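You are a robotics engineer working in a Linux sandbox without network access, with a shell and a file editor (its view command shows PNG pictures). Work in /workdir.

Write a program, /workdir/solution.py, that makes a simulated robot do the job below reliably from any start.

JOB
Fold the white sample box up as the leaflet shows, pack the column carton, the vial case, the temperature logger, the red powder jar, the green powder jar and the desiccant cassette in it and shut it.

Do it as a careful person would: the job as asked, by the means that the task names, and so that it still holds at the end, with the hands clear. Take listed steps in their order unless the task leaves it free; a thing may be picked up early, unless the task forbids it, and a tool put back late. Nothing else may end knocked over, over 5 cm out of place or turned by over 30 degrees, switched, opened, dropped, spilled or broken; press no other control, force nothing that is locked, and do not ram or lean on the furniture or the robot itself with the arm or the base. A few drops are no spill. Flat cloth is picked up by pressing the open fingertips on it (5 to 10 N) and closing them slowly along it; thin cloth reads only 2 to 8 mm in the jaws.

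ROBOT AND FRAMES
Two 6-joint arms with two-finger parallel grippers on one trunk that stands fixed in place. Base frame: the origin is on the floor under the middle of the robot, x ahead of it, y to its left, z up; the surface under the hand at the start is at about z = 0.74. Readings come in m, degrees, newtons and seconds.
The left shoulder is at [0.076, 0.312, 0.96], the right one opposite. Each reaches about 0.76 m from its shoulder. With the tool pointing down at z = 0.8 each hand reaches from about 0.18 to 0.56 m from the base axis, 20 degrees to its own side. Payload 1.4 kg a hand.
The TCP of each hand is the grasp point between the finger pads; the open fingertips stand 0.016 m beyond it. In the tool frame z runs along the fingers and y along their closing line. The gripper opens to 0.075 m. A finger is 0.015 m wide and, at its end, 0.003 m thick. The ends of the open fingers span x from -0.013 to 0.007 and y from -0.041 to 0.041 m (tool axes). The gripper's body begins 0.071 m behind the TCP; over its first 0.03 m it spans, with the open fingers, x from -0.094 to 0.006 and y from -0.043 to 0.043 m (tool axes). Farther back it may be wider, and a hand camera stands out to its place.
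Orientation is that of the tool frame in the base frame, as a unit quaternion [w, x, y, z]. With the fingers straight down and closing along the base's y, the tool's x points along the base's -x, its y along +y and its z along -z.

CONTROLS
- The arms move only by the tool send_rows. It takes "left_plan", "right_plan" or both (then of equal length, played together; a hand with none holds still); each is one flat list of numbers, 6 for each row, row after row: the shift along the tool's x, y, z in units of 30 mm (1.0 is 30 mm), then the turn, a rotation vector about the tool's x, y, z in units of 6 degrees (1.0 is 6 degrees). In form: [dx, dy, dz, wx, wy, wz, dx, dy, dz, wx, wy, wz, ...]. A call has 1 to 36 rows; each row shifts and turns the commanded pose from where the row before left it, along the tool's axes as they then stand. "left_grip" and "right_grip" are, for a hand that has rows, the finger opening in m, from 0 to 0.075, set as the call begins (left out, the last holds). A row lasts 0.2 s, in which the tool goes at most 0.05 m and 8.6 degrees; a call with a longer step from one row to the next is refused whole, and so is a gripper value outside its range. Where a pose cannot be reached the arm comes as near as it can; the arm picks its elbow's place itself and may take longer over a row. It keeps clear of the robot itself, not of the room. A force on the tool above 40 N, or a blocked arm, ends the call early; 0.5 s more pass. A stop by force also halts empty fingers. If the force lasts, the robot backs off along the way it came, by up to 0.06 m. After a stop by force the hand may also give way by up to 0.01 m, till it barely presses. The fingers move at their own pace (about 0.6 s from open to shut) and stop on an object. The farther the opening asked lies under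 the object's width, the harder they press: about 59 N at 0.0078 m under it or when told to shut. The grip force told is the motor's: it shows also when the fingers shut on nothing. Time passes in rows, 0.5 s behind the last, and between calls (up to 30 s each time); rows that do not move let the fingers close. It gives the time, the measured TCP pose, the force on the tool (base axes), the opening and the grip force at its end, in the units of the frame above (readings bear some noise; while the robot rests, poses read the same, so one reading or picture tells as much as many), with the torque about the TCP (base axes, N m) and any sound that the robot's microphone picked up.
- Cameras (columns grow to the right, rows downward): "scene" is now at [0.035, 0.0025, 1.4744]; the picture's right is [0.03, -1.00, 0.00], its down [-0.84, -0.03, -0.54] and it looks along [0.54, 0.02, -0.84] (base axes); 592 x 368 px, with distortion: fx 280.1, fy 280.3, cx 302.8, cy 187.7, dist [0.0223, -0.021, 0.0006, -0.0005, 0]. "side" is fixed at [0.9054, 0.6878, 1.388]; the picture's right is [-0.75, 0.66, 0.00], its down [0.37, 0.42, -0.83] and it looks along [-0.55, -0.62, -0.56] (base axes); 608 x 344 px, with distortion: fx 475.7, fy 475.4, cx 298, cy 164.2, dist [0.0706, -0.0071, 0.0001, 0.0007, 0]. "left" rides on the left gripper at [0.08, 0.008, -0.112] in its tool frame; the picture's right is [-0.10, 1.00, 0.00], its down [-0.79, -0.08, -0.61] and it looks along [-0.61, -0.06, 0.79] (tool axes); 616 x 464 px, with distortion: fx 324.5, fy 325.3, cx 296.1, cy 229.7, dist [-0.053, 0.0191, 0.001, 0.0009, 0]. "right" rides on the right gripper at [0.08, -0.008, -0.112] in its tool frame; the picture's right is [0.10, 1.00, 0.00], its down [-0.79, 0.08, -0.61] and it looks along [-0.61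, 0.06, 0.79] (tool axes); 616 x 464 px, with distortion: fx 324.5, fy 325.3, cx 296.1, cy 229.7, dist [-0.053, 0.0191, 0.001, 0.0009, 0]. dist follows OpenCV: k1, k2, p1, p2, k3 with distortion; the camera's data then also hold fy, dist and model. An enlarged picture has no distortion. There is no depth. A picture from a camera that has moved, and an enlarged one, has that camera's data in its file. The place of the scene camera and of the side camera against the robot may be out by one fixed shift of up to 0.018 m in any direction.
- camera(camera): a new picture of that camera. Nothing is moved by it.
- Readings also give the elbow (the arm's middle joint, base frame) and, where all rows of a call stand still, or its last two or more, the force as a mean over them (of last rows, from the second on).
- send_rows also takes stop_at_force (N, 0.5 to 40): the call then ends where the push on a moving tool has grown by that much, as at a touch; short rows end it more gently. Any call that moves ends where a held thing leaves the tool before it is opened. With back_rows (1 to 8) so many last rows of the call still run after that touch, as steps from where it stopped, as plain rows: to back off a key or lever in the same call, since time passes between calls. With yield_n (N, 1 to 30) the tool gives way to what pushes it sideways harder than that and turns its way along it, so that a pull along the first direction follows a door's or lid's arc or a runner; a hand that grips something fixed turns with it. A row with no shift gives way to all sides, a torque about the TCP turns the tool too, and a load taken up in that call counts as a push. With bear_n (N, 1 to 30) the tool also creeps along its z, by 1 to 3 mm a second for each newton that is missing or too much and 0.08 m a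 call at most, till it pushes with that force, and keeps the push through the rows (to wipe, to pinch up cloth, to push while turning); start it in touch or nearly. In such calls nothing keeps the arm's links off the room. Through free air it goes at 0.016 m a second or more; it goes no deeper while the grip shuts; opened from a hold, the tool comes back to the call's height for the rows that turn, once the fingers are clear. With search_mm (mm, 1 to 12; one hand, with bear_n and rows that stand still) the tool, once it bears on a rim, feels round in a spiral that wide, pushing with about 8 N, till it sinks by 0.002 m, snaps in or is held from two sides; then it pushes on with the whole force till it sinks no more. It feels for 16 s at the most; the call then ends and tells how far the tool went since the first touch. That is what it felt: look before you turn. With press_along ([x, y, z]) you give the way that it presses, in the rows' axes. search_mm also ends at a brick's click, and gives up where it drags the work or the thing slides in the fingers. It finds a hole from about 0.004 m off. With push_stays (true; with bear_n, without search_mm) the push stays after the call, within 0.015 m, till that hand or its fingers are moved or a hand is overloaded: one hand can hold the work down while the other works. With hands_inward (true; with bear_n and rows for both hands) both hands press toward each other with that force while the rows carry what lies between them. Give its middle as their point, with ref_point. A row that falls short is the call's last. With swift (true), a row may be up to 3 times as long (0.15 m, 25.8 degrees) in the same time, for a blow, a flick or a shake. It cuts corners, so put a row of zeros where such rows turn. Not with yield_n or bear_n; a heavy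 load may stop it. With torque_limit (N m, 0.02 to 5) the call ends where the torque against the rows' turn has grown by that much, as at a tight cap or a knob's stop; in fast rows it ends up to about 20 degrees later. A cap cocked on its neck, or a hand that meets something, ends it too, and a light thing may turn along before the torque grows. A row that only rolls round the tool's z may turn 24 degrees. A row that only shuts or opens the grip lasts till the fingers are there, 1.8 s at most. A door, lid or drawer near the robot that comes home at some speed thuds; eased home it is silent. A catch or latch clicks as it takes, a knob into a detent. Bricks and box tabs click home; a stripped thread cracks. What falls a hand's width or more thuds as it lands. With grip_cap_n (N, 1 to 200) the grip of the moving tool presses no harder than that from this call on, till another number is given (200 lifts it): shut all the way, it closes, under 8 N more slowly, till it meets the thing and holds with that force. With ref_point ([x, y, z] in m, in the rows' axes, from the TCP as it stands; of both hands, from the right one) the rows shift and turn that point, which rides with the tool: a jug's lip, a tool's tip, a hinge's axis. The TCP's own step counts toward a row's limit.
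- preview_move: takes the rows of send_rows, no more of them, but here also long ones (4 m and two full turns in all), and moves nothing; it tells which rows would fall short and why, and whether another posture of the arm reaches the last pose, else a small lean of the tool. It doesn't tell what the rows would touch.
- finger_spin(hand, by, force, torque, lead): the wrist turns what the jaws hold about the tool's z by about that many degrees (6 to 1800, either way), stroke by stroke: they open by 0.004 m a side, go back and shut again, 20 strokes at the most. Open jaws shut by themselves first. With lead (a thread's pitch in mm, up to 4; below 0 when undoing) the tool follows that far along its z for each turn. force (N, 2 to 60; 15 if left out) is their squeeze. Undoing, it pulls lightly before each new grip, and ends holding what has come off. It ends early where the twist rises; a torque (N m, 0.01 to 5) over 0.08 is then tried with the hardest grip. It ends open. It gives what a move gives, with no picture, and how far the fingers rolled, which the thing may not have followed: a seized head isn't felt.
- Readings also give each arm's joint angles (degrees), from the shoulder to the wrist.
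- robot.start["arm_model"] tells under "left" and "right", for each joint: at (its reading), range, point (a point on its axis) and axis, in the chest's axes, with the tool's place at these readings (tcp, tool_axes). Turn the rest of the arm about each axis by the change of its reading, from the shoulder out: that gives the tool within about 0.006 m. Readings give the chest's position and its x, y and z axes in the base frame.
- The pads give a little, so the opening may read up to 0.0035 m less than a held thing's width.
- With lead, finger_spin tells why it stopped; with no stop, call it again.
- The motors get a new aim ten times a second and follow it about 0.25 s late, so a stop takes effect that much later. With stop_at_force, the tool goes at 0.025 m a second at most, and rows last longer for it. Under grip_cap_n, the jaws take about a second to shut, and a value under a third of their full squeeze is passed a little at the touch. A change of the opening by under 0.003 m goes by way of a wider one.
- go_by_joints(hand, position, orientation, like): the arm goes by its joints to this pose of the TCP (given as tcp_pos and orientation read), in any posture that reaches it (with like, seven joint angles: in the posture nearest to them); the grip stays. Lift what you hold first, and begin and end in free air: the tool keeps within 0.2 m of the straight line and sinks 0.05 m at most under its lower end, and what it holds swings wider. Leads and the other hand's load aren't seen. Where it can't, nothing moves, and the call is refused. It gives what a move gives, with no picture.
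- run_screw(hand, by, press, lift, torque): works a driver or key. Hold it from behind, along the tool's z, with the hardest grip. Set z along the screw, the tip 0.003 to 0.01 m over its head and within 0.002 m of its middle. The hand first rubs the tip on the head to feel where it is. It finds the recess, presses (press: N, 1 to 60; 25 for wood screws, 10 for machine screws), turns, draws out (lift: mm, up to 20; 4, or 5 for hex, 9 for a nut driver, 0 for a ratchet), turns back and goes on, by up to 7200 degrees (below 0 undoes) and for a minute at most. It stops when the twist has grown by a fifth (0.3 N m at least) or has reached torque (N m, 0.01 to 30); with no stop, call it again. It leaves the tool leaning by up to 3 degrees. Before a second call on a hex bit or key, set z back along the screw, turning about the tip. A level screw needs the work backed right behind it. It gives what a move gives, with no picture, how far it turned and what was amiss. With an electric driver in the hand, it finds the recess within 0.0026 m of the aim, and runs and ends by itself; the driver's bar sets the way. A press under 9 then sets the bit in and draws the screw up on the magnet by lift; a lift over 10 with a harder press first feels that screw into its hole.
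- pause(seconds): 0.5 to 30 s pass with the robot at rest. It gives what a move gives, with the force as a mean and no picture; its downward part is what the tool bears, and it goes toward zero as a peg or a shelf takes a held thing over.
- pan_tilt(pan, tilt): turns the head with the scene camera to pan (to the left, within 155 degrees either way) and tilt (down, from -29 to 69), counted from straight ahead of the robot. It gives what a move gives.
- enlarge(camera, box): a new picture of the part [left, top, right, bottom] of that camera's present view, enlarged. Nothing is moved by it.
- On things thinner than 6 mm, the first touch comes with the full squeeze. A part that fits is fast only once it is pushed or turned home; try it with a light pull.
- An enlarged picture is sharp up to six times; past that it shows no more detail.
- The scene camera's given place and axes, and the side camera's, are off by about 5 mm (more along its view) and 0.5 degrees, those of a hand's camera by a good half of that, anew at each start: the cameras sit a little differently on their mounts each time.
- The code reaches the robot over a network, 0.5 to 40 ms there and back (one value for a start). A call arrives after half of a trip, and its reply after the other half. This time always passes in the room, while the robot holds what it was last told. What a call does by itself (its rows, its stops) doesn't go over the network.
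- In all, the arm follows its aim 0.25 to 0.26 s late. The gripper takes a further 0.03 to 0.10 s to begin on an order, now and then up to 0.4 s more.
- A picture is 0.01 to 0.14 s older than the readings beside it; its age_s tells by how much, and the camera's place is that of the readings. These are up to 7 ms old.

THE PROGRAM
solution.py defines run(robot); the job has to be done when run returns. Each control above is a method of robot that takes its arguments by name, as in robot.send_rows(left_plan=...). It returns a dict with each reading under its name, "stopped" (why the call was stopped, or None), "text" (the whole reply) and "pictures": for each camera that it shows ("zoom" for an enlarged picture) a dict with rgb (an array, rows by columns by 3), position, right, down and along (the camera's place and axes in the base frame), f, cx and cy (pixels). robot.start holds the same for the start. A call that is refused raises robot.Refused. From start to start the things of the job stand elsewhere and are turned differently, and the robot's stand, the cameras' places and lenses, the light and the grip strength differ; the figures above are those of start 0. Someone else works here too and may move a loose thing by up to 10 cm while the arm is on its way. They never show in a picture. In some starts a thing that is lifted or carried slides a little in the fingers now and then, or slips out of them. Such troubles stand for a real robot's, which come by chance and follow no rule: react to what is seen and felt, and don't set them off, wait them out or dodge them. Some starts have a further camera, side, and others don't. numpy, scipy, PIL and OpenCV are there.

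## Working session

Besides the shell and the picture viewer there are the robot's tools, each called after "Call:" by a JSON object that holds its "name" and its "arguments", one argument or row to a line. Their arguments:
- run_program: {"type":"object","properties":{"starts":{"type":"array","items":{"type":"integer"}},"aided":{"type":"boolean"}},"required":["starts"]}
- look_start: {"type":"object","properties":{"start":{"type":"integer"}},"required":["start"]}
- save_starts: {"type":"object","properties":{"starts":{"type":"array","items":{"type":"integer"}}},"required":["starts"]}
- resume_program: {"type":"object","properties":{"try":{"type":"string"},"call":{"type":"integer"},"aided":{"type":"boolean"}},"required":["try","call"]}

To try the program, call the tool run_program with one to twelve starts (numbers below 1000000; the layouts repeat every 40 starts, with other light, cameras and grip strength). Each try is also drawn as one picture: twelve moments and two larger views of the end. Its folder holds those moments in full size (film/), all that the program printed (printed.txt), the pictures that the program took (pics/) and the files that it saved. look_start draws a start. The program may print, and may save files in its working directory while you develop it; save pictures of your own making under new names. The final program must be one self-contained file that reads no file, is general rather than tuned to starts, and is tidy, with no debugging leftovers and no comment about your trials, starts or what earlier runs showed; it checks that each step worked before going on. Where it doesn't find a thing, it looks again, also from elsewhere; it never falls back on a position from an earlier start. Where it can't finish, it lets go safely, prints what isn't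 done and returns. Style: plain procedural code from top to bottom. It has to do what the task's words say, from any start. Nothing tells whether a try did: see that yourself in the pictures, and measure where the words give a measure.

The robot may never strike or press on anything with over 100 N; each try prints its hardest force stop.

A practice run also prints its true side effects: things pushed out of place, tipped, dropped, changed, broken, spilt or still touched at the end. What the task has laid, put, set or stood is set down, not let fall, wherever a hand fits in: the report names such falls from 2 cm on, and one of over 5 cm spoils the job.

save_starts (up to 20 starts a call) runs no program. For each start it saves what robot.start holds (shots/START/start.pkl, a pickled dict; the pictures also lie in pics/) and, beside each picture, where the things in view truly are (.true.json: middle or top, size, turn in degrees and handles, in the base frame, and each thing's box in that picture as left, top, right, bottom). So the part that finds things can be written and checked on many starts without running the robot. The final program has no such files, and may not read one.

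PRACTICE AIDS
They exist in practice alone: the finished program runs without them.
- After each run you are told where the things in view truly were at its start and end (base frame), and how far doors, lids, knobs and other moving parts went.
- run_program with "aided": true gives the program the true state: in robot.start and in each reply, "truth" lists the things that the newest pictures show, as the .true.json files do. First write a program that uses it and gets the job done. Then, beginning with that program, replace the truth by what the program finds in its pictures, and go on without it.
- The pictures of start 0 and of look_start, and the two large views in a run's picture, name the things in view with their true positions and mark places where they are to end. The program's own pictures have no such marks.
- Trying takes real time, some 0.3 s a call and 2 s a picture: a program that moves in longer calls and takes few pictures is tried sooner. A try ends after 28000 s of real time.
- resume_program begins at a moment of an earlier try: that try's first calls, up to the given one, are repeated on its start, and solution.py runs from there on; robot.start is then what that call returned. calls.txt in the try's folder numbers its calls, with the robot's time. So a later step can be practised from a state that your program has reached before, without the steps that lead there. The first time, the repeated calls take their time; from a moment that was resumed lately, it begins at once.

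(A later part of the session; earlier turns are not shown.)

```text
truly, at the end (base frame, m): white sample box middle [0.378, -0.077, 0.741], turned 171.0 degrees; column carton middle [0.445, -0.095, 0.753], turned -99.0 degrees; white sample box inside top [0.378, -0.079, 0.743], turned 171.0 degrees; vial case middle [0.389, -0.122, 0.753], turned -100.0 degrees; temperature logger middle [0.414, -0.053, 0.751], turned -104.0 degrees; red powder jar middle [0.328, -0.125, 0.753], turned -94.0 degrees; green powder jar middle [0.318, -0.076, 0.753], turned -95.0 degrees; desiccant cassette middle [0.37, -0.045, 0.752], turned -99.0 degrees; white sample box back wall middle [0.365, -0.164, 0.766], turned to 87.8 degrees (shut 90.0, open 0.0); steel sample tray middle [0.425, 0.25, 0.746], turned -85.0 degrees; white sample box right back ear middle [0.292, -0.148, 0.766], turned to 89.4 degrees (shut 90.0, open 0.0); white sample box left back ear middle [0.439, -0.171, 0.766], turned to 89.4 degrees (shut 90.0, open 0.0)
truly, parts that move: white sample box right front ear turns from 90 (shut) to 0 (open) degrees: -0 at the start, -21 to 147 on the way, 89.6 at the end; white sample box right side turns from 90 (shut) to 0 (open) degrees: 0 at the start, 0 to 143.7 on the way, 89.6 at the end; white sample box front wall turns from 90 (shut) to 0 (open) degrees: -0 at the start, -0.2 to 94 on the way, 89.4 at the end; white sample box wall top turns from 90 (shut) to 0 (open) degrees: -0 at the start, -0.1 to 90.2 on the way, 87.9 at the end; white sample box inner wall turns from 90 (shut) to 0 (open) degrees: -0 at the start, -0.3 to 127.2 on the way, 91.3 at the end; white sample box right back ear turns from 90 (shut) to 0 (open) degrees: 0 at the start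, -20.9 to 147.4 on the way, 89.4 at the end; white sample box back wall turns from 90 (shut) to 0 (open) degrees: -0 at the start, -1.6 to 90.5 on the way, 87.8 at the end; white sample box right lid wing turns from 90 (shut) to 0 (open) degrees: 0 at the start, 0 to 159.7 on the way, 92.9 at the end
DONE

start 9: the program ran to its end; ended at 1211 s after 600 calls; force stops 0; side effects: none; picture: runs/085_start9/film.png
truly, at the start (base frame, m): white sample box middle [0.343, -0.204, 0.741], turned -178.0 degrees; column carton middle [0.458, 0.114, 0.754], turned -82.0 degrees; white sample box inside top [0.343, -0.206, 0.743], turned -178.0 degrees; vial case middle [0.384, 0.151, 0.754], turned -91.0 degrees; temperature logger middle [0.392, 0.057, 0.752], turned -5.0 degrees; red powder jar middle [0.312, 0.153, 0.754], turned -85.0 degrees; green powder jar middle [0.32, 0.053, 0.754], turned -85.0 degrees; desiccant cassette middle [0.258, 0.098, 0.753], turned -90.0 degrees; steel sample tray middle [0.358, 0.106, 0.746], turned -85.0 degrees; white sample box front wall middle [0.338, -0.093, 0.741], turned to -0.0 degrees (shut 90.0, open 0.0); white sample box wall top middle [0.337, -0.066, 0.741], turned to -0.0 degrees (shut 90.0, open 0.0); white sample box inner wall middle [0.336, -0.039, 0.741], turned to -0.0 degrees (shut 90.0, open 0.0); white sample box right front ear middle [0.213, -0.097, 0.741], turned to -0.0 degrees (shut 90.0, open 0.0); white sample box right side middle [0.217, -0.209, 0.741], turned to 0.0 degrees (shut 90.0, open 0.0); white sample box left front ear middle [0.464, -0.086, 0.741], turned to -0.0 degrees (shut 90.0, open 0.0); white sample box left side middle [0.468, -0.199, 0.741], turned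 to 0.0 degrees (shut 90.0, open 0.0)
truly, at the end (base frame, m): white sample box middle [0.363, -0.15, 0.741], turned 172.0 degrees; column carton middle [0.431, -0.164, 0.753], turned -98.0 degrees; white sample box inside top [0.363, -0.152, 0.743], turned 172.0 degrees; vial case middle [0.374, -0.195, 0.753], turned -98.0 degrees; temperature logger middle [0.39, -0.12, 0.751], turned -100.0 degrees; red powder jar middle [0.313, -0.195, 0.753], turned -93.0 degrees; green powder jar middle [0.304, -0.147, 0.753], turned -93.0 degrees; desiccant cassette middle [0.35, -0.11, 0.752], turned -98.0 degrees; white sample box back wall middle [0.351, -0.237, 0.766], turned to 87.5 degrees (shut 90.0, open 0.0); white sample box right back ear middle [0.277, -0.222, 0.766], turned to 89.4 degrees (shut 90.0, open 0.0); folded teal scrub top middle [0.368, 0.586, 0.769], turned -89.0 degrees; white sample box left back ear middle [0.425, -0.243, 0.766], turned to 89.4 degrees (shut 90.0, open 0.0); white sample box lid middle [0.362, -0.157, 0.788], turned to 93.9 degrees (shut 90.0, open 0.0); folded teal scrub top middle [0.385, 0.591, 0.749], turned -91.0 degrees; white sample box right lid wing middle [0.268, -0.141, 0.769], turned to 93.7 degrees (shut 90.0, open 0.0); white sample box right side middle [0.262, -0.136, 0.766], turned to 89.6 degrees (shut 90.0, open 0.0)
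truly, parts that move: white sample box front wall turns from 90 (shut) to 0 (open) degrees: -0 at the start, -0.2 to 90.6 on the way, 89.4 at the end; white sample box wall top turns from 90 (shut) to 0 (open) degrees: -0 at the start, -0 to 90.2 on the way, 88.1 at the end; white sample box inner wall turns from 90 (shut) to 0 (open) degrees: -0 at the start, -0.2 to 122.7 on the way, 91.1 at the end; white sample box right front ear turns from 90 (shut) to 0 (open) degrees: -0 at the start, -25.1 to 145.7 on the way, 89.6 at the end; white sample box right side turns from 90 (shut) to 0 (open) degrees: 0 at the start, 0 to 145.2 on the way, 89.6 at the end; white sample box left front ear turns from 90 (shut) to 0 (open) degrees: -0 at the start, -23 to 141.6 on the way, 89.6 at the end; white sample box left side turns from 90 (shut) to 0 (open) degrees: 0 at the start, 0 to 143.8 on the way, 89.1 at the end; white sample box lid turns from 90 (shut) to 0 (open) degrees: 0 at the start, -0.8 to 93.9 on the way, 93.9 at the end
DONE

start 11: the program ran to its end; ended at 1239 s after 609 calls; force stops 1, the hardest at 40 N; side effects: none; picture: runs/085_start11/film.png
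truly, at the start (base frame, m): white sample box middle [0.356, -0.125, 0.741], turned -169.0 degrees; column carton middle [0.427, 0.193, 0.754], turned -94.0 degrees; white sample box inside top [0.357, -0.127, 0.743], turned -169.0 degrees; vial case middle [0.363, 0.244, 0.754], turned -103.0 degrees; temperature logger middle [0.351, 0.151, 0.752], turned -17.0 degrees; red powder jar middle [0.292, 0.261, 0.754], turned -97.0 degrees; green powder jar middle [0.28, 0.162, 0.754], turned -97.0 degrees; desiccant cassette middle [0.228, 0.218, 0.753], turned -102.0 degrees; steel sample tray middle [0.328, 0.206, 0.746], turned -97.0 degrees; white sample box front wall middle [0.335, -0.017, 0.741], turned to -0.0 degrees (shut 90.0, open 0.0); white sample box wall top middle [0.33, 0.01, 0.741], turned to -0.0 degrees (shut 90.0, open 0.0); white sample box right front ear middle [0.212, -0.039, 0.741], turned to -0.0 degrees (shut 90.0, open 0.0); white sample box inner wall middle [0.325, 0.037, 0.741], turned to -0.0 degrees (shut 90.0, open 0.0); white sample box right side middle [0.233, -0.149, 0.741], turned to 0.0 degrees (shut 90.0, open 0.0); white sample box left front ear middle [0.458, 0.009, 0.741], turned to -0.0 degrees (shut 90.0, open 0.0); white sample box left side middle [0.48, -0.102, 0.741], turned to 0.0 degrees (shut 90.0, open 0.0)
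truly, at the end (base frame, m): white sample box middle [0.367, -0.126, 0.741], turned -180.0 degrees; column carton middle [0.436, -0.134, 0.753], turned -90.0 degrees; white sample box inside top [0.367, -0.128, 0.743], turned -180.0 degrees; vial case middle [0.384, -0.168, 0.753], turned -90.0 degrees; temperature logger middle [0.388, -0.09, 0.751], turned -90.0 degrees; red powder jar middle [0.323, -0.179, 0.753], turned -97.0 degrees; green powder jar middle [0.309, -0.133, 0.753], turned -98.0 degrees; desiccant cassette middle [0.348, -0.087, 0.752], turned 90.0 degrees; white sample box back wall middle [0.367, -0.214, 0.766], turned to 87.5 degrees (shut 90.0, open 0.0); steel sample tray middle [0.328, 0.206, 0.746], turned -97.0 degrees; white sample box left back ear middle [0.442, -0.21, 0.766], turned to 89.4 degrees (shut 90.0, open 0.0); white spill cloth middle [0.539, 0.408, 0.758], its own corners [[0.612, 0.427, 0.743], [0.494, 0.367, 0.743], [0.415, 0.473, 0.743], [0.655, 0.471, 0.743]], 45% lying open; white sample box lid middle [0.367, -0.133, 0.787], turned to 94.4 degrees (shut 90.0, open 0.0); white sample box right lid wing middle [0.271, -0.131, 0.768], turned to 93.7 degrees (shut 90.0, open 0.0); white sample box right side middle [0.265, -0.126, 0.766], turned to 89.6 degrees (shut 90.0, open 0.0); folded teal scrub top middle [0.369, 0.686, 0.769], turned -89.0 degrees
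truly, parts that move: white sample box front wall turns from 90 (shut) to 0 (open) degrees: -0 at the start, -0.2 to 91.2 on the way, 89.4 at the end; white sample box wall top turns from 90 (shut) to 0 (open) degrees: -0 at the start, -0 to 90.4 on the way, 88.4 at the end; white sample box right front ear turns from 90 (shut) to 0 (open) degrees: -0 at the start, -22.3 to 143.9 on the way, 89.6 at the end; white sample box inner wall turns from 90 (shut) to 0 (open) degrees: -0 at the start, -0.2 to 122.5 on the way, 90.8 at the end; white sample box right side turns from 90 (shut) to 0 (open) degrees: 0 at the start, 0 to 144.2 on the way, 89.6 at the end; white sample box left front ear turns from 90 (shut) to 0 (open) degrees: -0 at the start, -21.2 to 143.2 on the way, 89.6 at the end; white sample box left side turns from 90 (shut) to 0 (open) degrees: 0 at the start, 0 to 143.3 on the way, 89.1 at the end; white sample box right lid wing turns from 90 (shut) to 0 (open) degrees: 0 at the start, 0 to 160.6 on the way, 93.7 at the end
DONE

start 17: the program ran to its end; ended at 1277 s after 631 calls; force stops 3, the hardest at 40 N; side effects: none; picture: runs/085_start17/film.png
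truly, at the start (base frame, m): white sample box middle [0.433, -0.177, 0.741], turned 175.0 degrees; column carton middle [0.537, 0.143, 0.754], turned -93.0 degrees; white sample box inside top [0.433, -0.178, 0.743], turned 175.0 degrees; vial case middle [0.471, 0.191, 0.754], turned -102.0 degrees; temperature logger middle [0.462, 0.098, 0.752], turned -16.0 degrees; red powder jar middle [0.4, 0.206, 0.754], turned -96.0 degrees; green powder jar middle [0.39, 0.107, 0.754], turned -96.0 degrees; desiccant cassette middle [0.338, 0.162, 0.753], turned -101.0 degrees; steel sample tray middle [0.437, 0.152, 0.746], turned -96.0 degrees; white sample box right front ear middle [0.317, -0.054, 0.741], turned to -0.0 degrees (shut 90.0, open 0.0); white sample box right side middle [0.307, -0.166, 0.741], turned to 0.0 degrees (shut 90.0, open 0.0); white sample box inner wall middle [0.446, -0.012, 0.741], turned to -0.0 degrees (shut 90.0, open 0.0); white sample box wall top middle [0.444, -0.039, 0.741], turned to -0.0 degrees (shut 90.0, open 0.0); white sample box front wall middle [0.442, -0.066, 0.741], turned to -0.0 degrees (shut 90.0, open 0.0); white sample box right back ear middle [0.299, -0.276, 0.741], turned to 0.0 degrees (shut 90.0, open 0.0); white sample box back wall middle [0.424, -0.287, 0.741], turned to -0.0 degrees (shut 90.0, open 0.0)
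truly, at the end (base frame, m): white sample box middle [0.371, -0.158, 0.741], turned 172.0 degrees; column carton middle [0.441, -0.175, 0.753], turned -98.0 degrees; white sample box inside top [0.37, -0.16, 0.743], turned 172.0 degrees; vial case middle [0.382, -0.201, 0.753], turned -99.0 degrees; temperature logger middle [0.399, -0.129, 0.751], turned -100.0 degrees; red powder jar middle [0.322, -0.204, 0.753], turned -106.0 degrees; green powder jar middle [0.312, -0.156, 0.753], turned -105.0 degrees; desiccant cassette middle [0.356, -0.117, 0.752], turned -99.0 degrees; white sample box back wall middle [0.358, -0.244, 0.766], turned to 87.8 degrees (shut 90.0, open 0.0); white sample box right back ear middle [0.285, -0.23, 0.766], turned to 89.4 degrees (shut 90.0, open 0.0); white sample box left back ear middle [0.432, -0.251, 0.766], turned to 89.4 degrees (shut 90.0, open 0.0); white sample box lid middle [0.37, -0.165, 0.786], turned to 94.3 degrees (shut 90.0, open 0.0); white sample box right lid wing middle [0.275, -0.148, 0.768], turned to 91.6 degrees (shut 90.0, open 0.0); white sample box right side middle [0.27, -0.143, 0.766], turned to 89.6 degrees (shut 90.0, open 0.0); folded teal scrub top middle [0.468, 0.636, 0.769], turned -89.0 degrees; white sample box left lid wing middle [0.466, -0.176, 0.768], turned to 91.1 degrees (shut 90.0, open 0.0)
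truly, parts that move: white sample box right front ear turns from 90 (shut) to 0 (open) degrees: -0 at the start, -18.7 to 146.5 on the way, 89.6 at the end; white sample box right side turns from 90 (shut) to 0 (open) degrees: 0 at the start, 0 to 143 on the way, 89.6 at the end; white sample box inner wall turns from 90 (shut) to 0 (open) degrees: -0 at the start, -0.3 to 125.8 on the way, 91.1 at the end; white sample box wall top turns from 90 (shut) to 0 (open) degrees: -0 at the start, -0.1 to 90.1 on the way, 88.1 at the end; white sample box front wall turns from 90 (shut) to 0 (open) degrees: -0 at the start, -0.2 to 92.5 on the way, 89.4 at the end; white sample box right back ear turns from 90 (shut) to 0 (open) degrees: 0 at the start, -18.7 to 147 on the way, 89.4 at the end; white sample box back wall turns from 90 (shut) to 0 (open) degrees: -0 at the start, -1.6 to 90.5 on the way, 87.8 at the end; white sample box right lid wing turns from 90 (shut) to 0 (open) degrees: 0 at the start, 0 to 157.1 on the way, 91.6 at the end
DONE
```

```bash
cd /workdir; awk '/CHECKPOINT s7_/{f=1} f{print}' runs/085_start15/log.txt | cut -c1-200; grep -c . runs/085_*/log.txt | tr '\n' ' '; grep -n "TROUBLE\|log failed\|REFUSED\|Traceback\|NOT CARRIED\|ERR" runs/085_*/log.txt | cut -c1-170
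```

```text
CHECKPOINT s7_759 t 1522.3
   real 2634 cpu 86
   sweep #765 L=31 LF=66 [-0. -0.  0.] R [-21. 166.] L [90. 42.]
   lower #766 L=46 LF=66 [-0. -0.  0.] R [  5. 143.] L [90. 42.]
   lower #767 L=59 LF=66 [-0. -0.  0.] R [ 14. 114.] L [90. 42.]
   lower #768 L=59 LF=66 [-0. -0.  0.] R [ 14. 114.] L [134. 100.]
   lower #769 B=90 L=71 LF=66 [-0. -1.  0.] R [18. 89.] L [134. 100.]
   tuck_ #772 L=71 LF=66 [-0. -1.  0.] R [18. 89.] L [89. 82.]
   tuck_ #773 L=77 LF=80 [-0. -3.  0.] R [16. 88.] L [76. 75.]
   tuck_ #774 L=78 LF=93 [-0. -6.  0.] R [15. 87.] L [66. 74.]
   both #775 L=80 LF=88 [ -0. -10.   0.] R [15. 80.] L [65. 72.]
   both #776 L=80 LF=88 [ -0. -10.   0.] R [15. 80.] L [64. 72.]
   both #777 L=80 LF=88 [ -0. -10.   0.] R [14. 80.] L [64. 73.]
  peek #777 tuck_flap
   shut_ #780 L=77 LF=92 [ -0. -10.   0.] R [16. 80.] L [172. 142.]
   shut_ #781 B=51 L=48 LF=67 [-1. -9.  0.] R [-223.  128.] L [172. 142.]
  look #785 t1572 B=50 L=48 (B=51 L=48) [ 386. -156.   -2.] 0.28 
  lid_shut False nS~89 fS~89 nFE~90 fFE~90 nBE=86 fBE=86 F~89 T~84 I~95 B=51 L=48 nW=93 fW=93 LF=67 box [ 386. -156.   -2.]
   sweep #791 L=58 LF=67 [-0.  0.  0.] R [-21. 169.] L [91. 41.]
   lower #792 L=58 LF=67 [8. 6. 2.] R [ -4. 162.] L [95. 40.]
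  peek #792 lower_lid
   shut_ #795 L=58 LF=67 [ 9. 16.  1.] R [  4. 155.] L [203. 111.]
   shut_ #796 L=48 [ 9. 16.  1.] R [-223.  127.] L [203. 111.]
  look #800 t1601 B=55 L=42 (B=51 L=48) [ 396. -139.   -1.] 0.28 
  lid_shut False nS~89 fS~89 nFE~90 fFE~90 nBE=86 fBE~86 F~89 T~83 I~96 B=51 L=48 nW=90 fW=90 LF=67 box [ 395. -140.   -1.]
   sweep #807 L=58 LF=67 [-1.  0.  0.] R [-20. 169.] L [90. 43.]
   lower #808 L=58 LF=67 [5. 4. 2.] R [ -6. 162.] L [93. 42.]
  peek #808 lower_lid
   shut_ #811 L=58 LF=67 [ 7. 11.  1.] R [  4. 156.] L [202. 111.]
   shut_ #812 L=47 [ 7. 11.  1.] R [-224.  128.] L [202. 111.]
  look #816 t1630 B=55 L=42 (B=51 L=47) [ 403. -127.   -0.] 0.27 
  lid_shut False nS~89 fS~89 nFE~90 fFE~90 nBE=86 fBE~86 F~89 T~83 I~96 B=51 L=47 nW=86 fW=86 LF=67 box [ 403. -128.    0.]
   sweep #821 L=58 LF=67 [0. 0. 0.] R [-20. 168.] L [90. 43.]
   lower #822 L=58 LF=67 [0. 0. 0.] R [ -9. 162.] L [90. 43.]
  peek #822 lower_lid
   shut_ #825 L=58 LF=67 [ 1.  6. -1.] R [  3. 158.] L [199. 112.]
   shut_ #826 L=47 LF=66 [ 1.  6. -1.] R [-225.  128.] L [199. 112.]
  look #830 t1657 B=55 L=42 (B=51 L=47) [ 404. -121.   -2.] 0.25 
  lid_shut False nS~89 fS~89 nFE~90 fFE~90 nBE=86 fBE~86 F~89 T~83 I~96 B=51 L=47 nW=85 fW=85 LF=66 box [ 404. -121.   -1.]
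TROUBLE the lid would not stay shut nS~89 fS~89 nFE~90 fFE~90 nBE=86 fBE~86 F~89 T~83 I~96 B=51 L=47 nW=85 fW=85 LF=66 box [ 404. -121.   -1.] 
CHECKPOINT trouble830 t 1657.1
  look #831 t1657  () [ 404. -121.   -2.] 0.26 
CHECKPOINT s8_831 t 1657.1
   real 2772 cpu 100
runs/085_start1/log.txt:189 runs/085_start11/log.txt:201 runs/085_start13/log.txt:210 runs/085_start15/log.txt:301 runs/085_start17/log.txt:209 runs/085_start18/log.txt:230 runs/085_start3/log.txt:227 runs/085_start5/log.txt:194 runs/085_start6/log.txt:236 runs/085_start7/log.txt:221 runs/085_start8/log.txt:231 runs/085_start9/log.txt:196 runs/085_start1/log.txt:186:  look #573 t1155 B=97 L=86 LF=90 (B=88 L=94) [ 386. -156.   -8.] 0.33 ERR [ 0.  -8.8  0.3]
runs/085_start11/log.txt:198:  look #609 t1238 B=100 L=82 LF=85 (B=88 L=94) [ 367. -136.    0.] 0.32 ERR [ 0.2 -9.5  0.4]
runs/085_start15/log.txt:297:TROUBLE the lid would not stay shut nS~89 fS~89 nFE~90 fFE~90 nBE=86 fBE~86 F~89 T~83 I~96 B=51 L=47 nW=85 fW=85 LF=66 box [ 404. -121.   -1.
runs/085_start17/log.txt:206:  look #631 t1275 B=94 L=89 LF=95 (B=88 L=94) [ 371. -163.   -8.] 0.37 ERR [-0.2 -5.2 -0.4]
runs/085_start18/log.txt:227:  look #713 t1430 B=94 L=88 LF=94 (B=88 L=94) [ 346. -128.   -9.] 0.33 ERR [ 0.  -7.2 -0.5]
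runs/085_start3/log.txt:224:  look #708 t1432 B=95 L=88 LF=96 (B=88 L=94) [ 375. -156.   -8.] 0.37 ERR [-0.2 -7.2 -0.3]
runs/085_start7/log.txt:190:  NOT CARRIED #562
runs/085_start7/log.txt:218:  look #686 t1365 B=92 L=90 LF=86 (B=88 L=94) [ 379. -161.   -9.] 0.38 ERR [-1.2 -4.2 -0. ]
runs/085_start8/log.txt:211:  look #663 t1347  () [382. -69. -10.] 0.26 ERR [ 0.2 -4.  -0.7]
runs/085_start8/log.txt:213:  look #681 t1374  () [382. -69. -10.] 0.26 ERR [ 0.2 -4.  -0.7]
runs/085_start8/log.txt:228:  look #707 t1427 B=95 L=88 LF=89 (B=88) [378. -82.  -9.] 0.37 ERR [ 0.  -5.2 -0.2]
runs/085_start9/log.txt:193:  look #600 t1210 B=85 L=94 LF=94 (B=88 L=94) [ 362. -161.   -7.] 0.25 ERR [ -0.8 -11.2   1. ]
```

View /workdir/runs/085_start15/film.png

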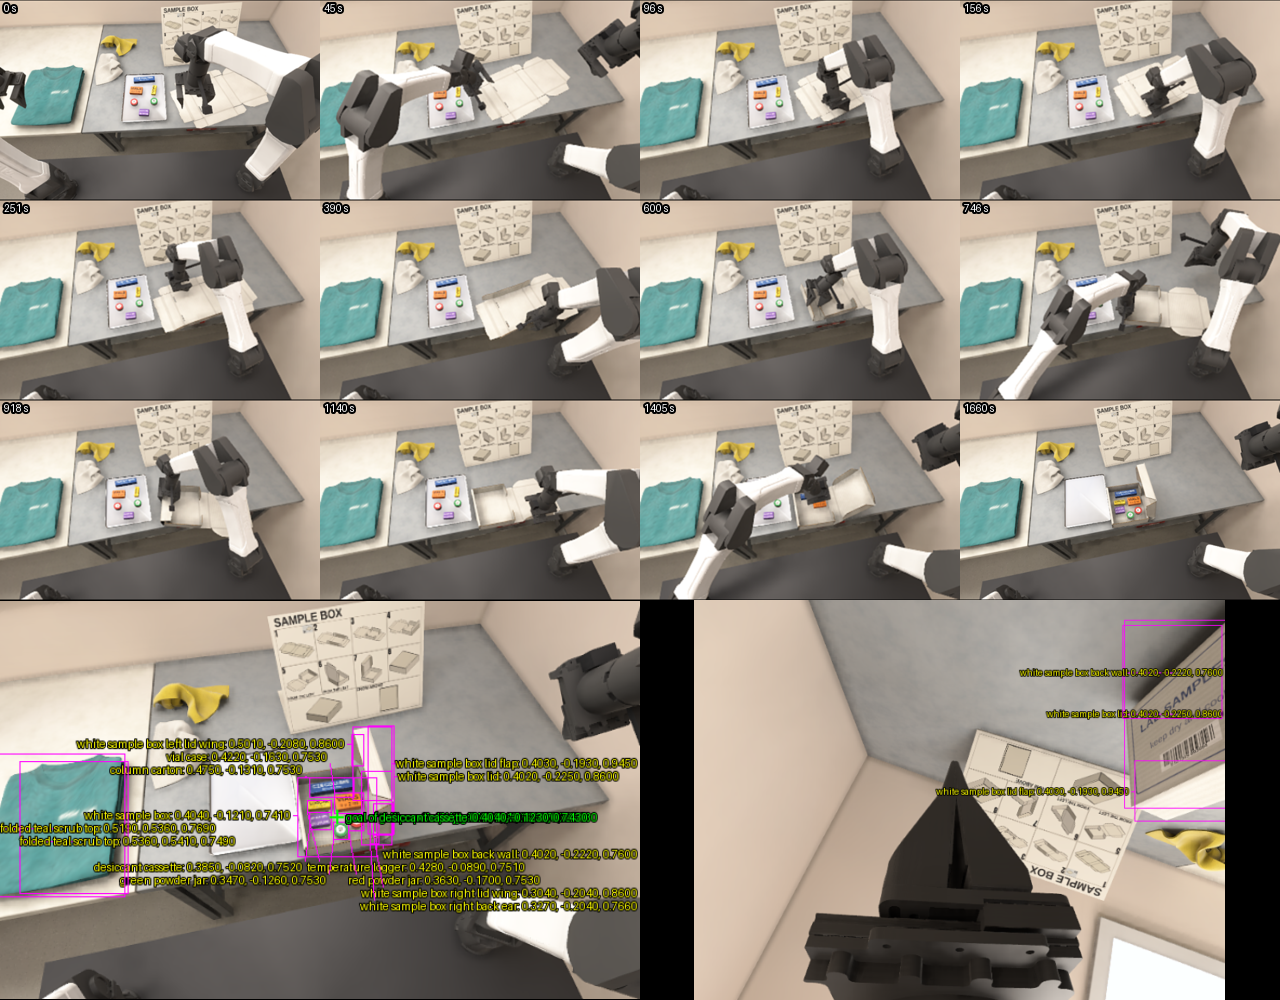

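```bash
cd /workdir && for s in 7 13 18 1 3 5 6 8 9 11 17; do echo "== $s $(grep -h 'look.*LF=' runs/085_start$s/log.txt | tail -2 | head -1 | cut -c1-70)"; awk '/CHECKPOINT s7_/{f=1} f{print}' runs/085_start$s/log.txt | grep "tuck_\|both\|peek\|lower" | tail -n +4 | sed 's/#[0-9]* //' | cut -c4-80; done
```

```text
== 7   look #522 t1056 LF=69 (LF=67) [ 399. -198.   -1.] 0.40 
lower B=90 L=70 LF=66 [ 1. -0. -0.] R [17. 89.] L [136.  98.]
tuck_ L=70 LF=67 [ 1. -0. -0.] R [17. 89.] L [90. 83.]
tuck_ L=75 LF=86 [ 1. -0. -0.] R [15. 88.] L [78. 75.]
tuck_ L=76 LF=104 [ 0. -4. -0.] R [14. 87.] L [65. 73.]
both L=86 LF=91 [-2. -9. -0.] R [15. 66.] L [67. 61.]
== 13   look #500 t1019 LF=69 (LF=67) [ 379. -198.   -4.] 0.36 
lower B=90 L=69 LF=67 [2. 4. 0.] R [15. 89.] L [134. 101.]
tuck_ L=70 LF=67 [2. 4. 0.] R [15. 89.] L [90. 81.]
tuck_ L=74 LF=87 [2. 4. 0.] R [13. 88.] L [79. 73.]
tuck_ L=76 LF=107 [2. 3. 0.] R [12. 87.] L [67. 71.]
both L=86 LF=91 [-0. -3.  0.] R [12. 68.] L [70. 55.]
== 18   look #555 t1128 LF=68 (LF=66) [ 351. -102.  -12.] 0.30 
lower L=70 LF=66 [0. 3. 0.] R [20. 91.] L [136.  97.]
tuck_ L=70 LF=68 [0. 3. 0.] R [20. 91.] L [91. 80.]
tuck_ L=76 LF=84 [0. 0. 0.] R [19. 90.] L [77. 72.]
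tuck_ L=77 LF=101 [ 0. -2.  0.] R [18. 90.] L [66. 70.]
both L=86 LF=91 [-2. -7.  0.] R [18. 69.] L [67. 59.]
== 1   look #426 t866 LF=68 (LF=66) [ 392. -199.    0.] 0.31 
lower B=90 L=70 LF=66 [0. 4. 0.] R [20. 91.] L [136.  99.]
tuck_ L=70 LF=67 [0. 4. 0.] R [20. 91.] L [91. 82.]
tuck_ L=74 LF=88 [0. 3. 0.] R [18. 89.] L [78. 74.]
tuck_ L=76 LF=107 [0. 3. 0.] R [17. 89.] L [67. 71.]
both L=84 LF=100 [-2. -2.  0.] R [18. 70.] L [68. 53.]
== 3   look #562 t1148 LF=67 (LF=66) [ 396. -132.  -18.] 0.39 
lower B=90 L=69 LF=66 [0. 4. 0.] R [20. 91.] L [135.  99.]
tuck_ L=70 LF=66 [0. 4. 0.] R [19. 90.] L [89. 83.]
tuck_ L=76 LF=82 [-0.  0.  0.] R [18. 90.] L [76. 75.]
tuck_ L=76 LF=99 [-0. -2.  0.] R [17. 89.] L [65. 72.]
both L=86 LF=91 [-2. -8.  0.] R [17. 68.] L [65. 60.]
== 5   look #467 t982 LF=70 (LF=68) [ 402. -155.   -1.] 0.32 
lower B=90 L=69 LF=68 [ 0.  3. -1.] R [19. 92.] L [136.  99.]
tuck_ L=70 LF=69 [ 0.  3. -1.] R [19. 91.] L [91. 81.]
tuck_ L=73 LF=89 [ 0.  3. -1.] R [17. 90.] L [79. 73.]
tuck_ L=75 LF=107 [ 0.  3. -1.] R [17. 90.] L [67. 73.]
both L=84 LF=97 [-1. -2. -1.] R [17. 71.] L [70. 57.]
== 6   look #570 t1202 LF=68 (LF=66) [ 388. -112.   -1.] 0.32 
lower B=90 L=70 LF=65 [ 0.  2. -0.] R [18. 90.] L [134. 100.]
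tuck_ L=70 LF=67 [ 0.  2. -0.] R [18. 90.] L [91. 82.]
tuck_ L=76 LF=86 [ 0.  2. -0.] R [17. 89.] L [78. 73.]
tuck_ L=76 LF=105 [ 0.  0. -0.] R [16. 89.] L [67. 72.]
both L=85 LF=91 [-0. -6. -0.] R [14. 70.] L [68. 60.]
== 8   look #549 t1129 LF=68 (LF=66) [ 388. -161.  -14.] 0.40 
lower L=70 LF=66 [-0. -1.  1.] R [21. 92.] L [136.  98.]
tuck_ L=70 LF=68 [-0. -1.  1.] R [20. 91.] L [92. 82.]
tuck_ L=75 LF=85 [-0. -1.  1.] R [19. 89.] L [80. 73.]
tuck_ L=76 LF=106 [-1. -2.  1.] R [17. 89.] L [67. 70.]
both L=85 LF=91 [-3. -8.  1.] R [16. 68.] L [69. 55.]
== 9   look #448 t918 LF=69 (LF=67) [ 378. -200.   -0.] 0.30 
lower L=71 LF=67 [-0.  1.  0.] R [21. 90.] L [135.  98.]
tuck_ L=71 LF=67 [-0.  1.  0.] R [21. 90.] L [91. 76.]
tuck_ L=74 LF=88 [-0.  1.  0.] R [19. 89.] L [79. 69.]
tuck_ L=77 LF=108 [-0. -0.  0.] R [17. 88.] L [65. 68.]
both L=85 LF=100 [-1. -3.  0.] R [19. 70.] L [68. 52.]
== 11   look #462 t947 LF=70 (LF=67) [ 392. -202.   -0.] 0.31 
lower L=70 LF=67 [0. 0. 0.] R [20. 91.] L [135.  97.]
tuck_ L=70 LF=68 [0. 0. 0.] R [20. 91.] L [90. 80.]
tuck_ L=76 LF=87 [0. 0. 0.] R [18. 90.] L [77. 72.]
tuck_ L=76 LF=105 [ 0. -2.  0.] R [18. 90.] L [66. 72.]
both L=85 LF=91 [-2. -8.  0.] R [18. 70.] L [68. 56.]
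== 17   look #488 t992 LF=68 (LF=66) [ 402. -200.   -0.] 0.39 
lower L=69 LF=66 [-0. -1.  0.] R [17. 91.] L [135.  97.]
tuck_ L=69 LF=71 [-0. -1.  0.] R [16. 91.] L [91. 80.]
tuck_ L=74 LF=92 [-0. -1.  0.] R [15. 90.] L [76. 71.]
tuck_ L=76 LF=110 [-0. -2.  0.] R [14. 89.] L [64. 71.]
both L=85 LF=94 [ -4. -10.   0.] R [13. 69.] L [66. 57.]
```

```bash
cd /workdir && ls runs/085_start15/looks | grep "^p"; cat pk.py; python3 pk.py runs/085_start15/looks/p0777_*.png runs/085_start15/looks/p0792_*.png
```

```text
p0778_side.png
p0779_scene.png
p0793_side.png
p0794_scene.png
p0809_side.png
p0810_scene.png
p0823_side.png
p0824_scene.png
import sys,cv2,numpy as np
ims=[]
for a in sys.argv[1:]:
    im=cv2.imread(a); im=cv2.resize(im,(760,int(760*im.shape[0]/im.shape[1]))); o=np.zeros((472,760,3),np.uint8); o[:min(472,im.shape[0])]=im[:472]; cv2.putText(o,a[5:],(5,15),0,0.5,(0,0,255),1); ims.append(o)
while len(ims)%2: ims.append(ims[0]*0)
cv2.imwrite('v/a.png',np.vstack([np.hstack(ims[i:i+2]) for i in range(0,len(ims),2)]))[ WARN:0@0.011] global loadsave.cpp:275 findDecoder imread_('runs/085_start15/looks/p0777_*.png'): can't open/read file: check file path/integrity
Traceback (most recent call last):
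  File "/workdir/pk.py", line 4, in <module>
    im=cv2.imread(a); im=cv2.resize(im,(760,int(760*im.shape[0]/im.shape[1]))); o=np.zeros((472,760,3),np.uint8); o[:min(472,im.shape[0])]=im[:472]; cv2.putText(o,a[5:],(5,15),0,0.5,(0,0,255),1); ims.append(o)
                                                    ^^^^^^^^
AttributeError: 'NoneType' object has no attribute 'shape'
```

```bash
cd /workdir && d=runs/085_start15/looks; python3 pk.py $d/p0778_side.png $d/p0779_scene.png $d/p0793_side.png $d/p0794_scene.png
```

```text
(no output)
```

View /workdir/v/a.png

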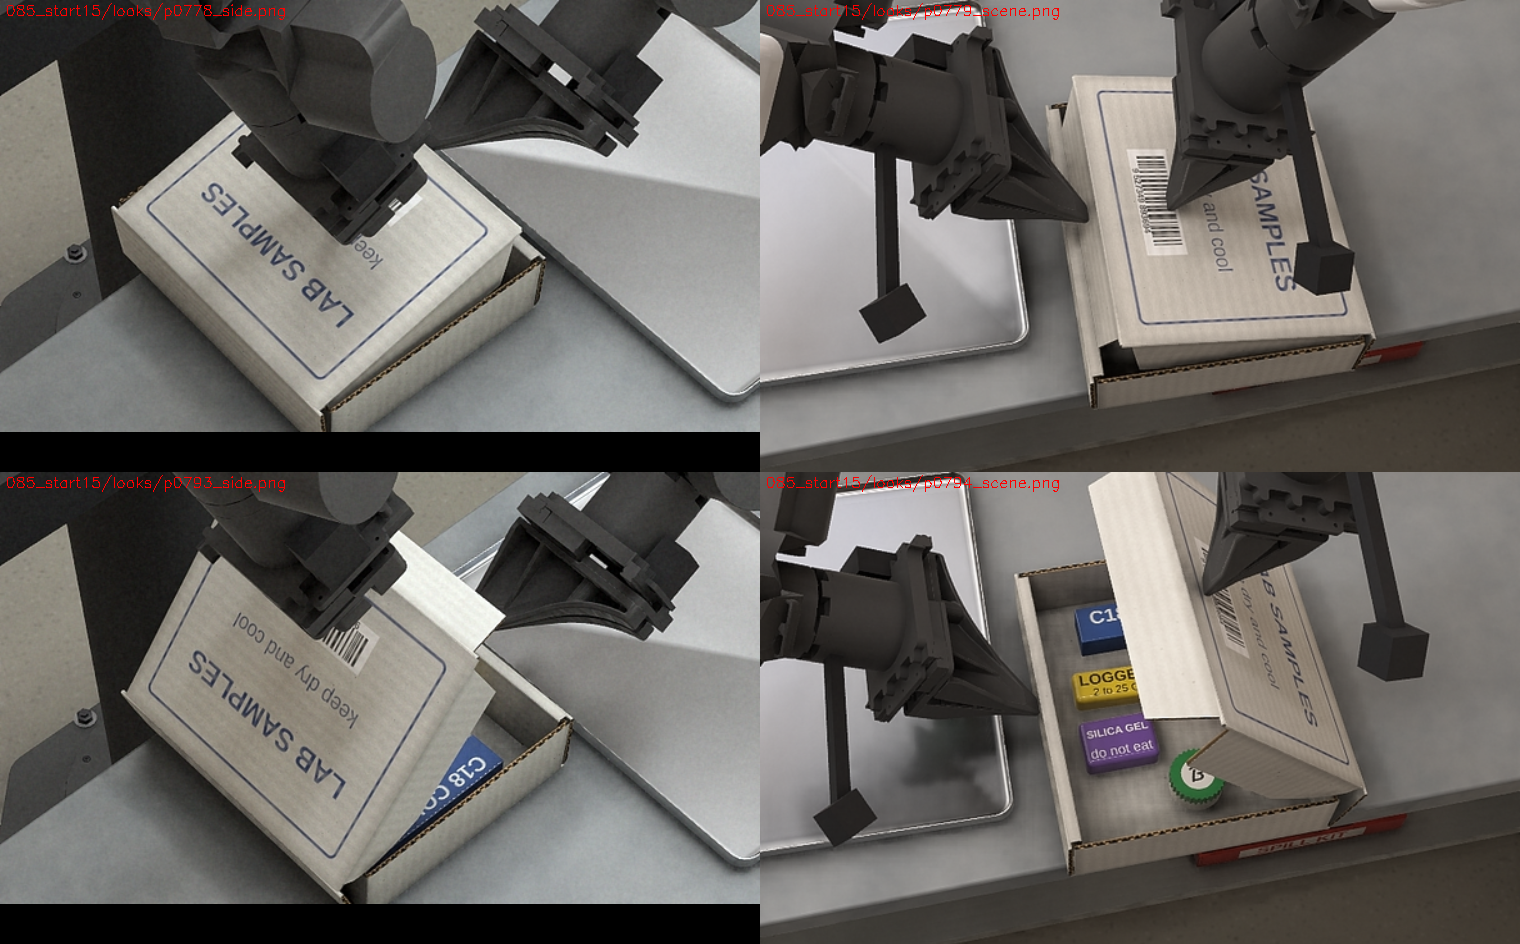

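```bash
cd /workdir && grep -h "B[=~]" runs/080_start*/log.txt | cut -c1-230 | tail -22; grep -h "tuck\|both" runs/08[45]_start*/log.txt | grep "B=" | head -20
```

```text
58 B=90 L=60 LF=77 [ 0.  0. -1.] [0] R [ 14. 111.] [ 0.2 -1.5] L [91. 41.] [-2.1 -1.1]
70 B=90 L=72 LF=77 [ 0. -1. -1.] [0] R [17. 87.] [ 0.2 -2.5] L [141.  99.] [-3.1 -0.2]
CHECKPOINT low call 526 t 1037.2 nS~89 fS~89 nFE~90 fFE~90 nBE~86 fBE~85 F=89 T=85 I=94 B=90 L=72 nW=93 fW=90 LF=77 box [ 359. -113.   -1.]
near B=90 L=72 LF=77 [ 0. -1. -0.] [0] R [17. 86.] [ 0.1 -2.2] L [97. 89.] [-2.8 -1.4]
tuck70 B=90 L=72 LF=77 [ 0. -1. -0.] [0] R [17. 86.] [ 0.  -2.1] L [92. 79.] [-3.6 -1.8]
tuck88 B=90 L=72 LF=85 [ 0. -1. -0.] [0] R [17. 86.] [ 0.2 -2.2] L [81. 76.] [-4.4 -1.5]
tuck102 B=88 L=74 LF=104 [ 0. -1. -0.] [0] R [15. 86.] [ 0.3 -1.7] L [71. 73.] [-4.9 -0.8]
down B=87 L=84 LF=101 [ 0. -1. -0.] [0] R [17. 70.] [ 0.9 -3.6] L [73. 59.] [-4.   0.7]
CHECKPOINT tucked call 535 t 1050.1 nS=89 fS~89 nFE~90 fFE~90 nBE~86 fBE~85 F=89 T=85 I=94 B~87 L=88 nW=93 fW=90 LF=90 box [ 359. -114.   -1.]
6 B=91 L=92 LF=89 [ 0. -2. -0.] [0] R [19. 48.] [ 1.5 -6.5] L [187. 129.] [-0.9  0.2]
12 B=91 L=92 LF=89 [ 0. -2. -0.] [0] R [20. 47.] [  2.1 -12.6] L [187. 129.] [-1.   0.2]
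CHECKPOINT shut call 537 t 1053.2 nS=90 fS~89 nFE~90 fFE~90 nBE~86 fBE~85 F=89 T=85 I=94 B=91 L=92 nW=93 fW~90 LF=89 box [ 359. -114.   -1.]
dwell B=91 L=92 LF=89 [ 0. -2. -0.] [0] R [20. 47.] [  2.1 -12.9] L [187. 129.] [-1.1 -0. ]
```

```bash
cd /workdir && for s in 7 13 15 18 1 3 5 6 8 9 11 17; do echo "$s: $(grep -c '^-- .*wall \(lift\|tip_\|over\)' runs/085_start$s/log.txt) wallbites, $(grep -c '^-- .*\(wing\|flap\) ' runs/085_start$s/log.txt) lidbites, hems $(grep -c 'CHECKPOINT front' runs/085_start$s/log.txt), stands $(grep -c ' stand ' runs/085_start$s/log.txt), shifts $(grep -c 'shift from' runs/085_start$s/log.txt), picks $(grep -c '  pick' runs/085_start$s/log.txt), t: $(grep 'CHECKPOINT s' runs/085_start$s/log.txt | awk '{printf "%d ", $4}')"; done; grep "STOP" runs/085_*/log.txt | sed 's/runs.085_start//; s/.log.txt//' | cut -c1-100; grep -h "TEXT" runs/085_*/log.txt | sed 's/.*TEXT//' | cut -c1-110 | sort | uniq -c | sort -rn | head -20
```

```text
7: 18 wallbites, 10 lidbites, hems 1, stands 2, shifts 5, picks 7, t: 49 376 510 793 1056 1134 1315 1365 
13: 15 wallbites, 10 lidbites, hems 2, stands 3, shifts 6, picks 6, t: 48 295 422 751 1019 1098 1260 1310 
15: 16 wallbites, 10 lidbites, hems 4, stands 6, shifts 6, picks 6, t: 49 377 509 994 1291 1349 1522 1657 
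18: 17 wallbites, 12 lidbites, hems 1, stands 2, shifts 8, picks 7, t: 49 385 525 785 1127 1202 1380 1429 
1: 13 wallbites, 8 lidbites, hems 1, stands 2, shifts 4, picks 6, t: 49 252 382 648 866 941 1102 1154 
3: 18 wallbites, 11 lidbites, hems 1, stands 3, shifts 8, picks 6, t: 50 413 544 830 1147 1221 1382 1431 
5: 12 wallbites, 10 lidbites, hems 1, stands 3, shifts 5, picks 6, t: 49 296 435 702 981 1040 1205 1256 
6: 16 wallbites, 12 lidbites, hems 3, stands 4, shifts 8, picks 6, t: 50 372 553 880 1201 1259 1433 1483 
8: 17 wallbites, 11 lidbites, hems 1, stands 3, shifts 8, picks 6, t: 47 431 557 824 1129 1208 1374 1426 
9: 14 wallbites, 8 lidbites, hems 1, stands 3, shifts 4, picks 6, t: 50 307 412 700 918 994 1160 1210 
11: 15 wallbites, 8 lidbites, hems 1, stands 3, shifts 4, picks 6, t: 49 307 412 731 946 1021 1188 1238 
17: 17 wallbites, 9 lidbites, hems 1, stands 2, shifts 5, picks 6, t: 50 366 488 749 991 1065 1225 1275 
1:  #54 STOP row 7 (right hand): the force on the tool passed its limit  of 7
11:  #253 STOP row 7 (right hand): the force on the tool passed its limit  of 8
13:  #306 STOP row 4 (right hand): the held thing left the tool; the comma of 7
15:  #55 STOP row 7 (right hand): the force on the tool passed its limit  of 7
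15:  #150 STOP row 10 (right hand): the force on the tool passed its limit of 11
17:  #77 STOP row 1 (right hand): the force on the tool passed its limit  of 7
17:  #86 STOP row 3 (right hand): the force on the tool passed its limit  of 7
17:  #119 STOP row 5 (right hand): the force on the tool passed its limit  of 12
18:  #151 STOP row 4 (right hand): the force on the tool passed its limit  of 8
18:  #161 STOP row 8 (right hand): the arm was blocked (hand on something  of 8
3:  #118 STOP row 2 (right hand): the force on the tool passed its limit  of 7
6:  #74 STOP row 5 (right hand): the force on the tool passed its limit  of 7
6:  #340 STOP row 7 (right hand): the held thing left the tool; the comma of 7
6:  #515 STOP row 2 (right hand): the force on the tool passed its limit  of 4
7:  #163 STOP row 2 (right hand): the force on the tool passed its limit  of 9
7:  #560 STOP row 2 (left hand): the held thing left the tool; the comman of 2
8:  #143 STOP row 10 (right hand): the force on the tool passed its limit of 10
8:  #168 STOP row 5 (right hand): the force on the tool passed its limit  of 12
8:  #192 STOP row 5 (right hand): the arm was blocked (hand on something  of 8
8:  #532 STOP row 4 (right hand): the force on the tool passed its limit  of 4
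     12  ['heard: click, click']
      2  ['right hand out of reach, approached as far as the arm can: row 5 (row 5: the arm would meet the other arm; 
      1  ['right hand out of reach, approached as far as the arm can: row 4 (row 4: the arm would meet the other arm; 
      1  ["right hand out of reach, approached as far as the arm can: row 4 (row 4: the arm would meet the robot's bod
```

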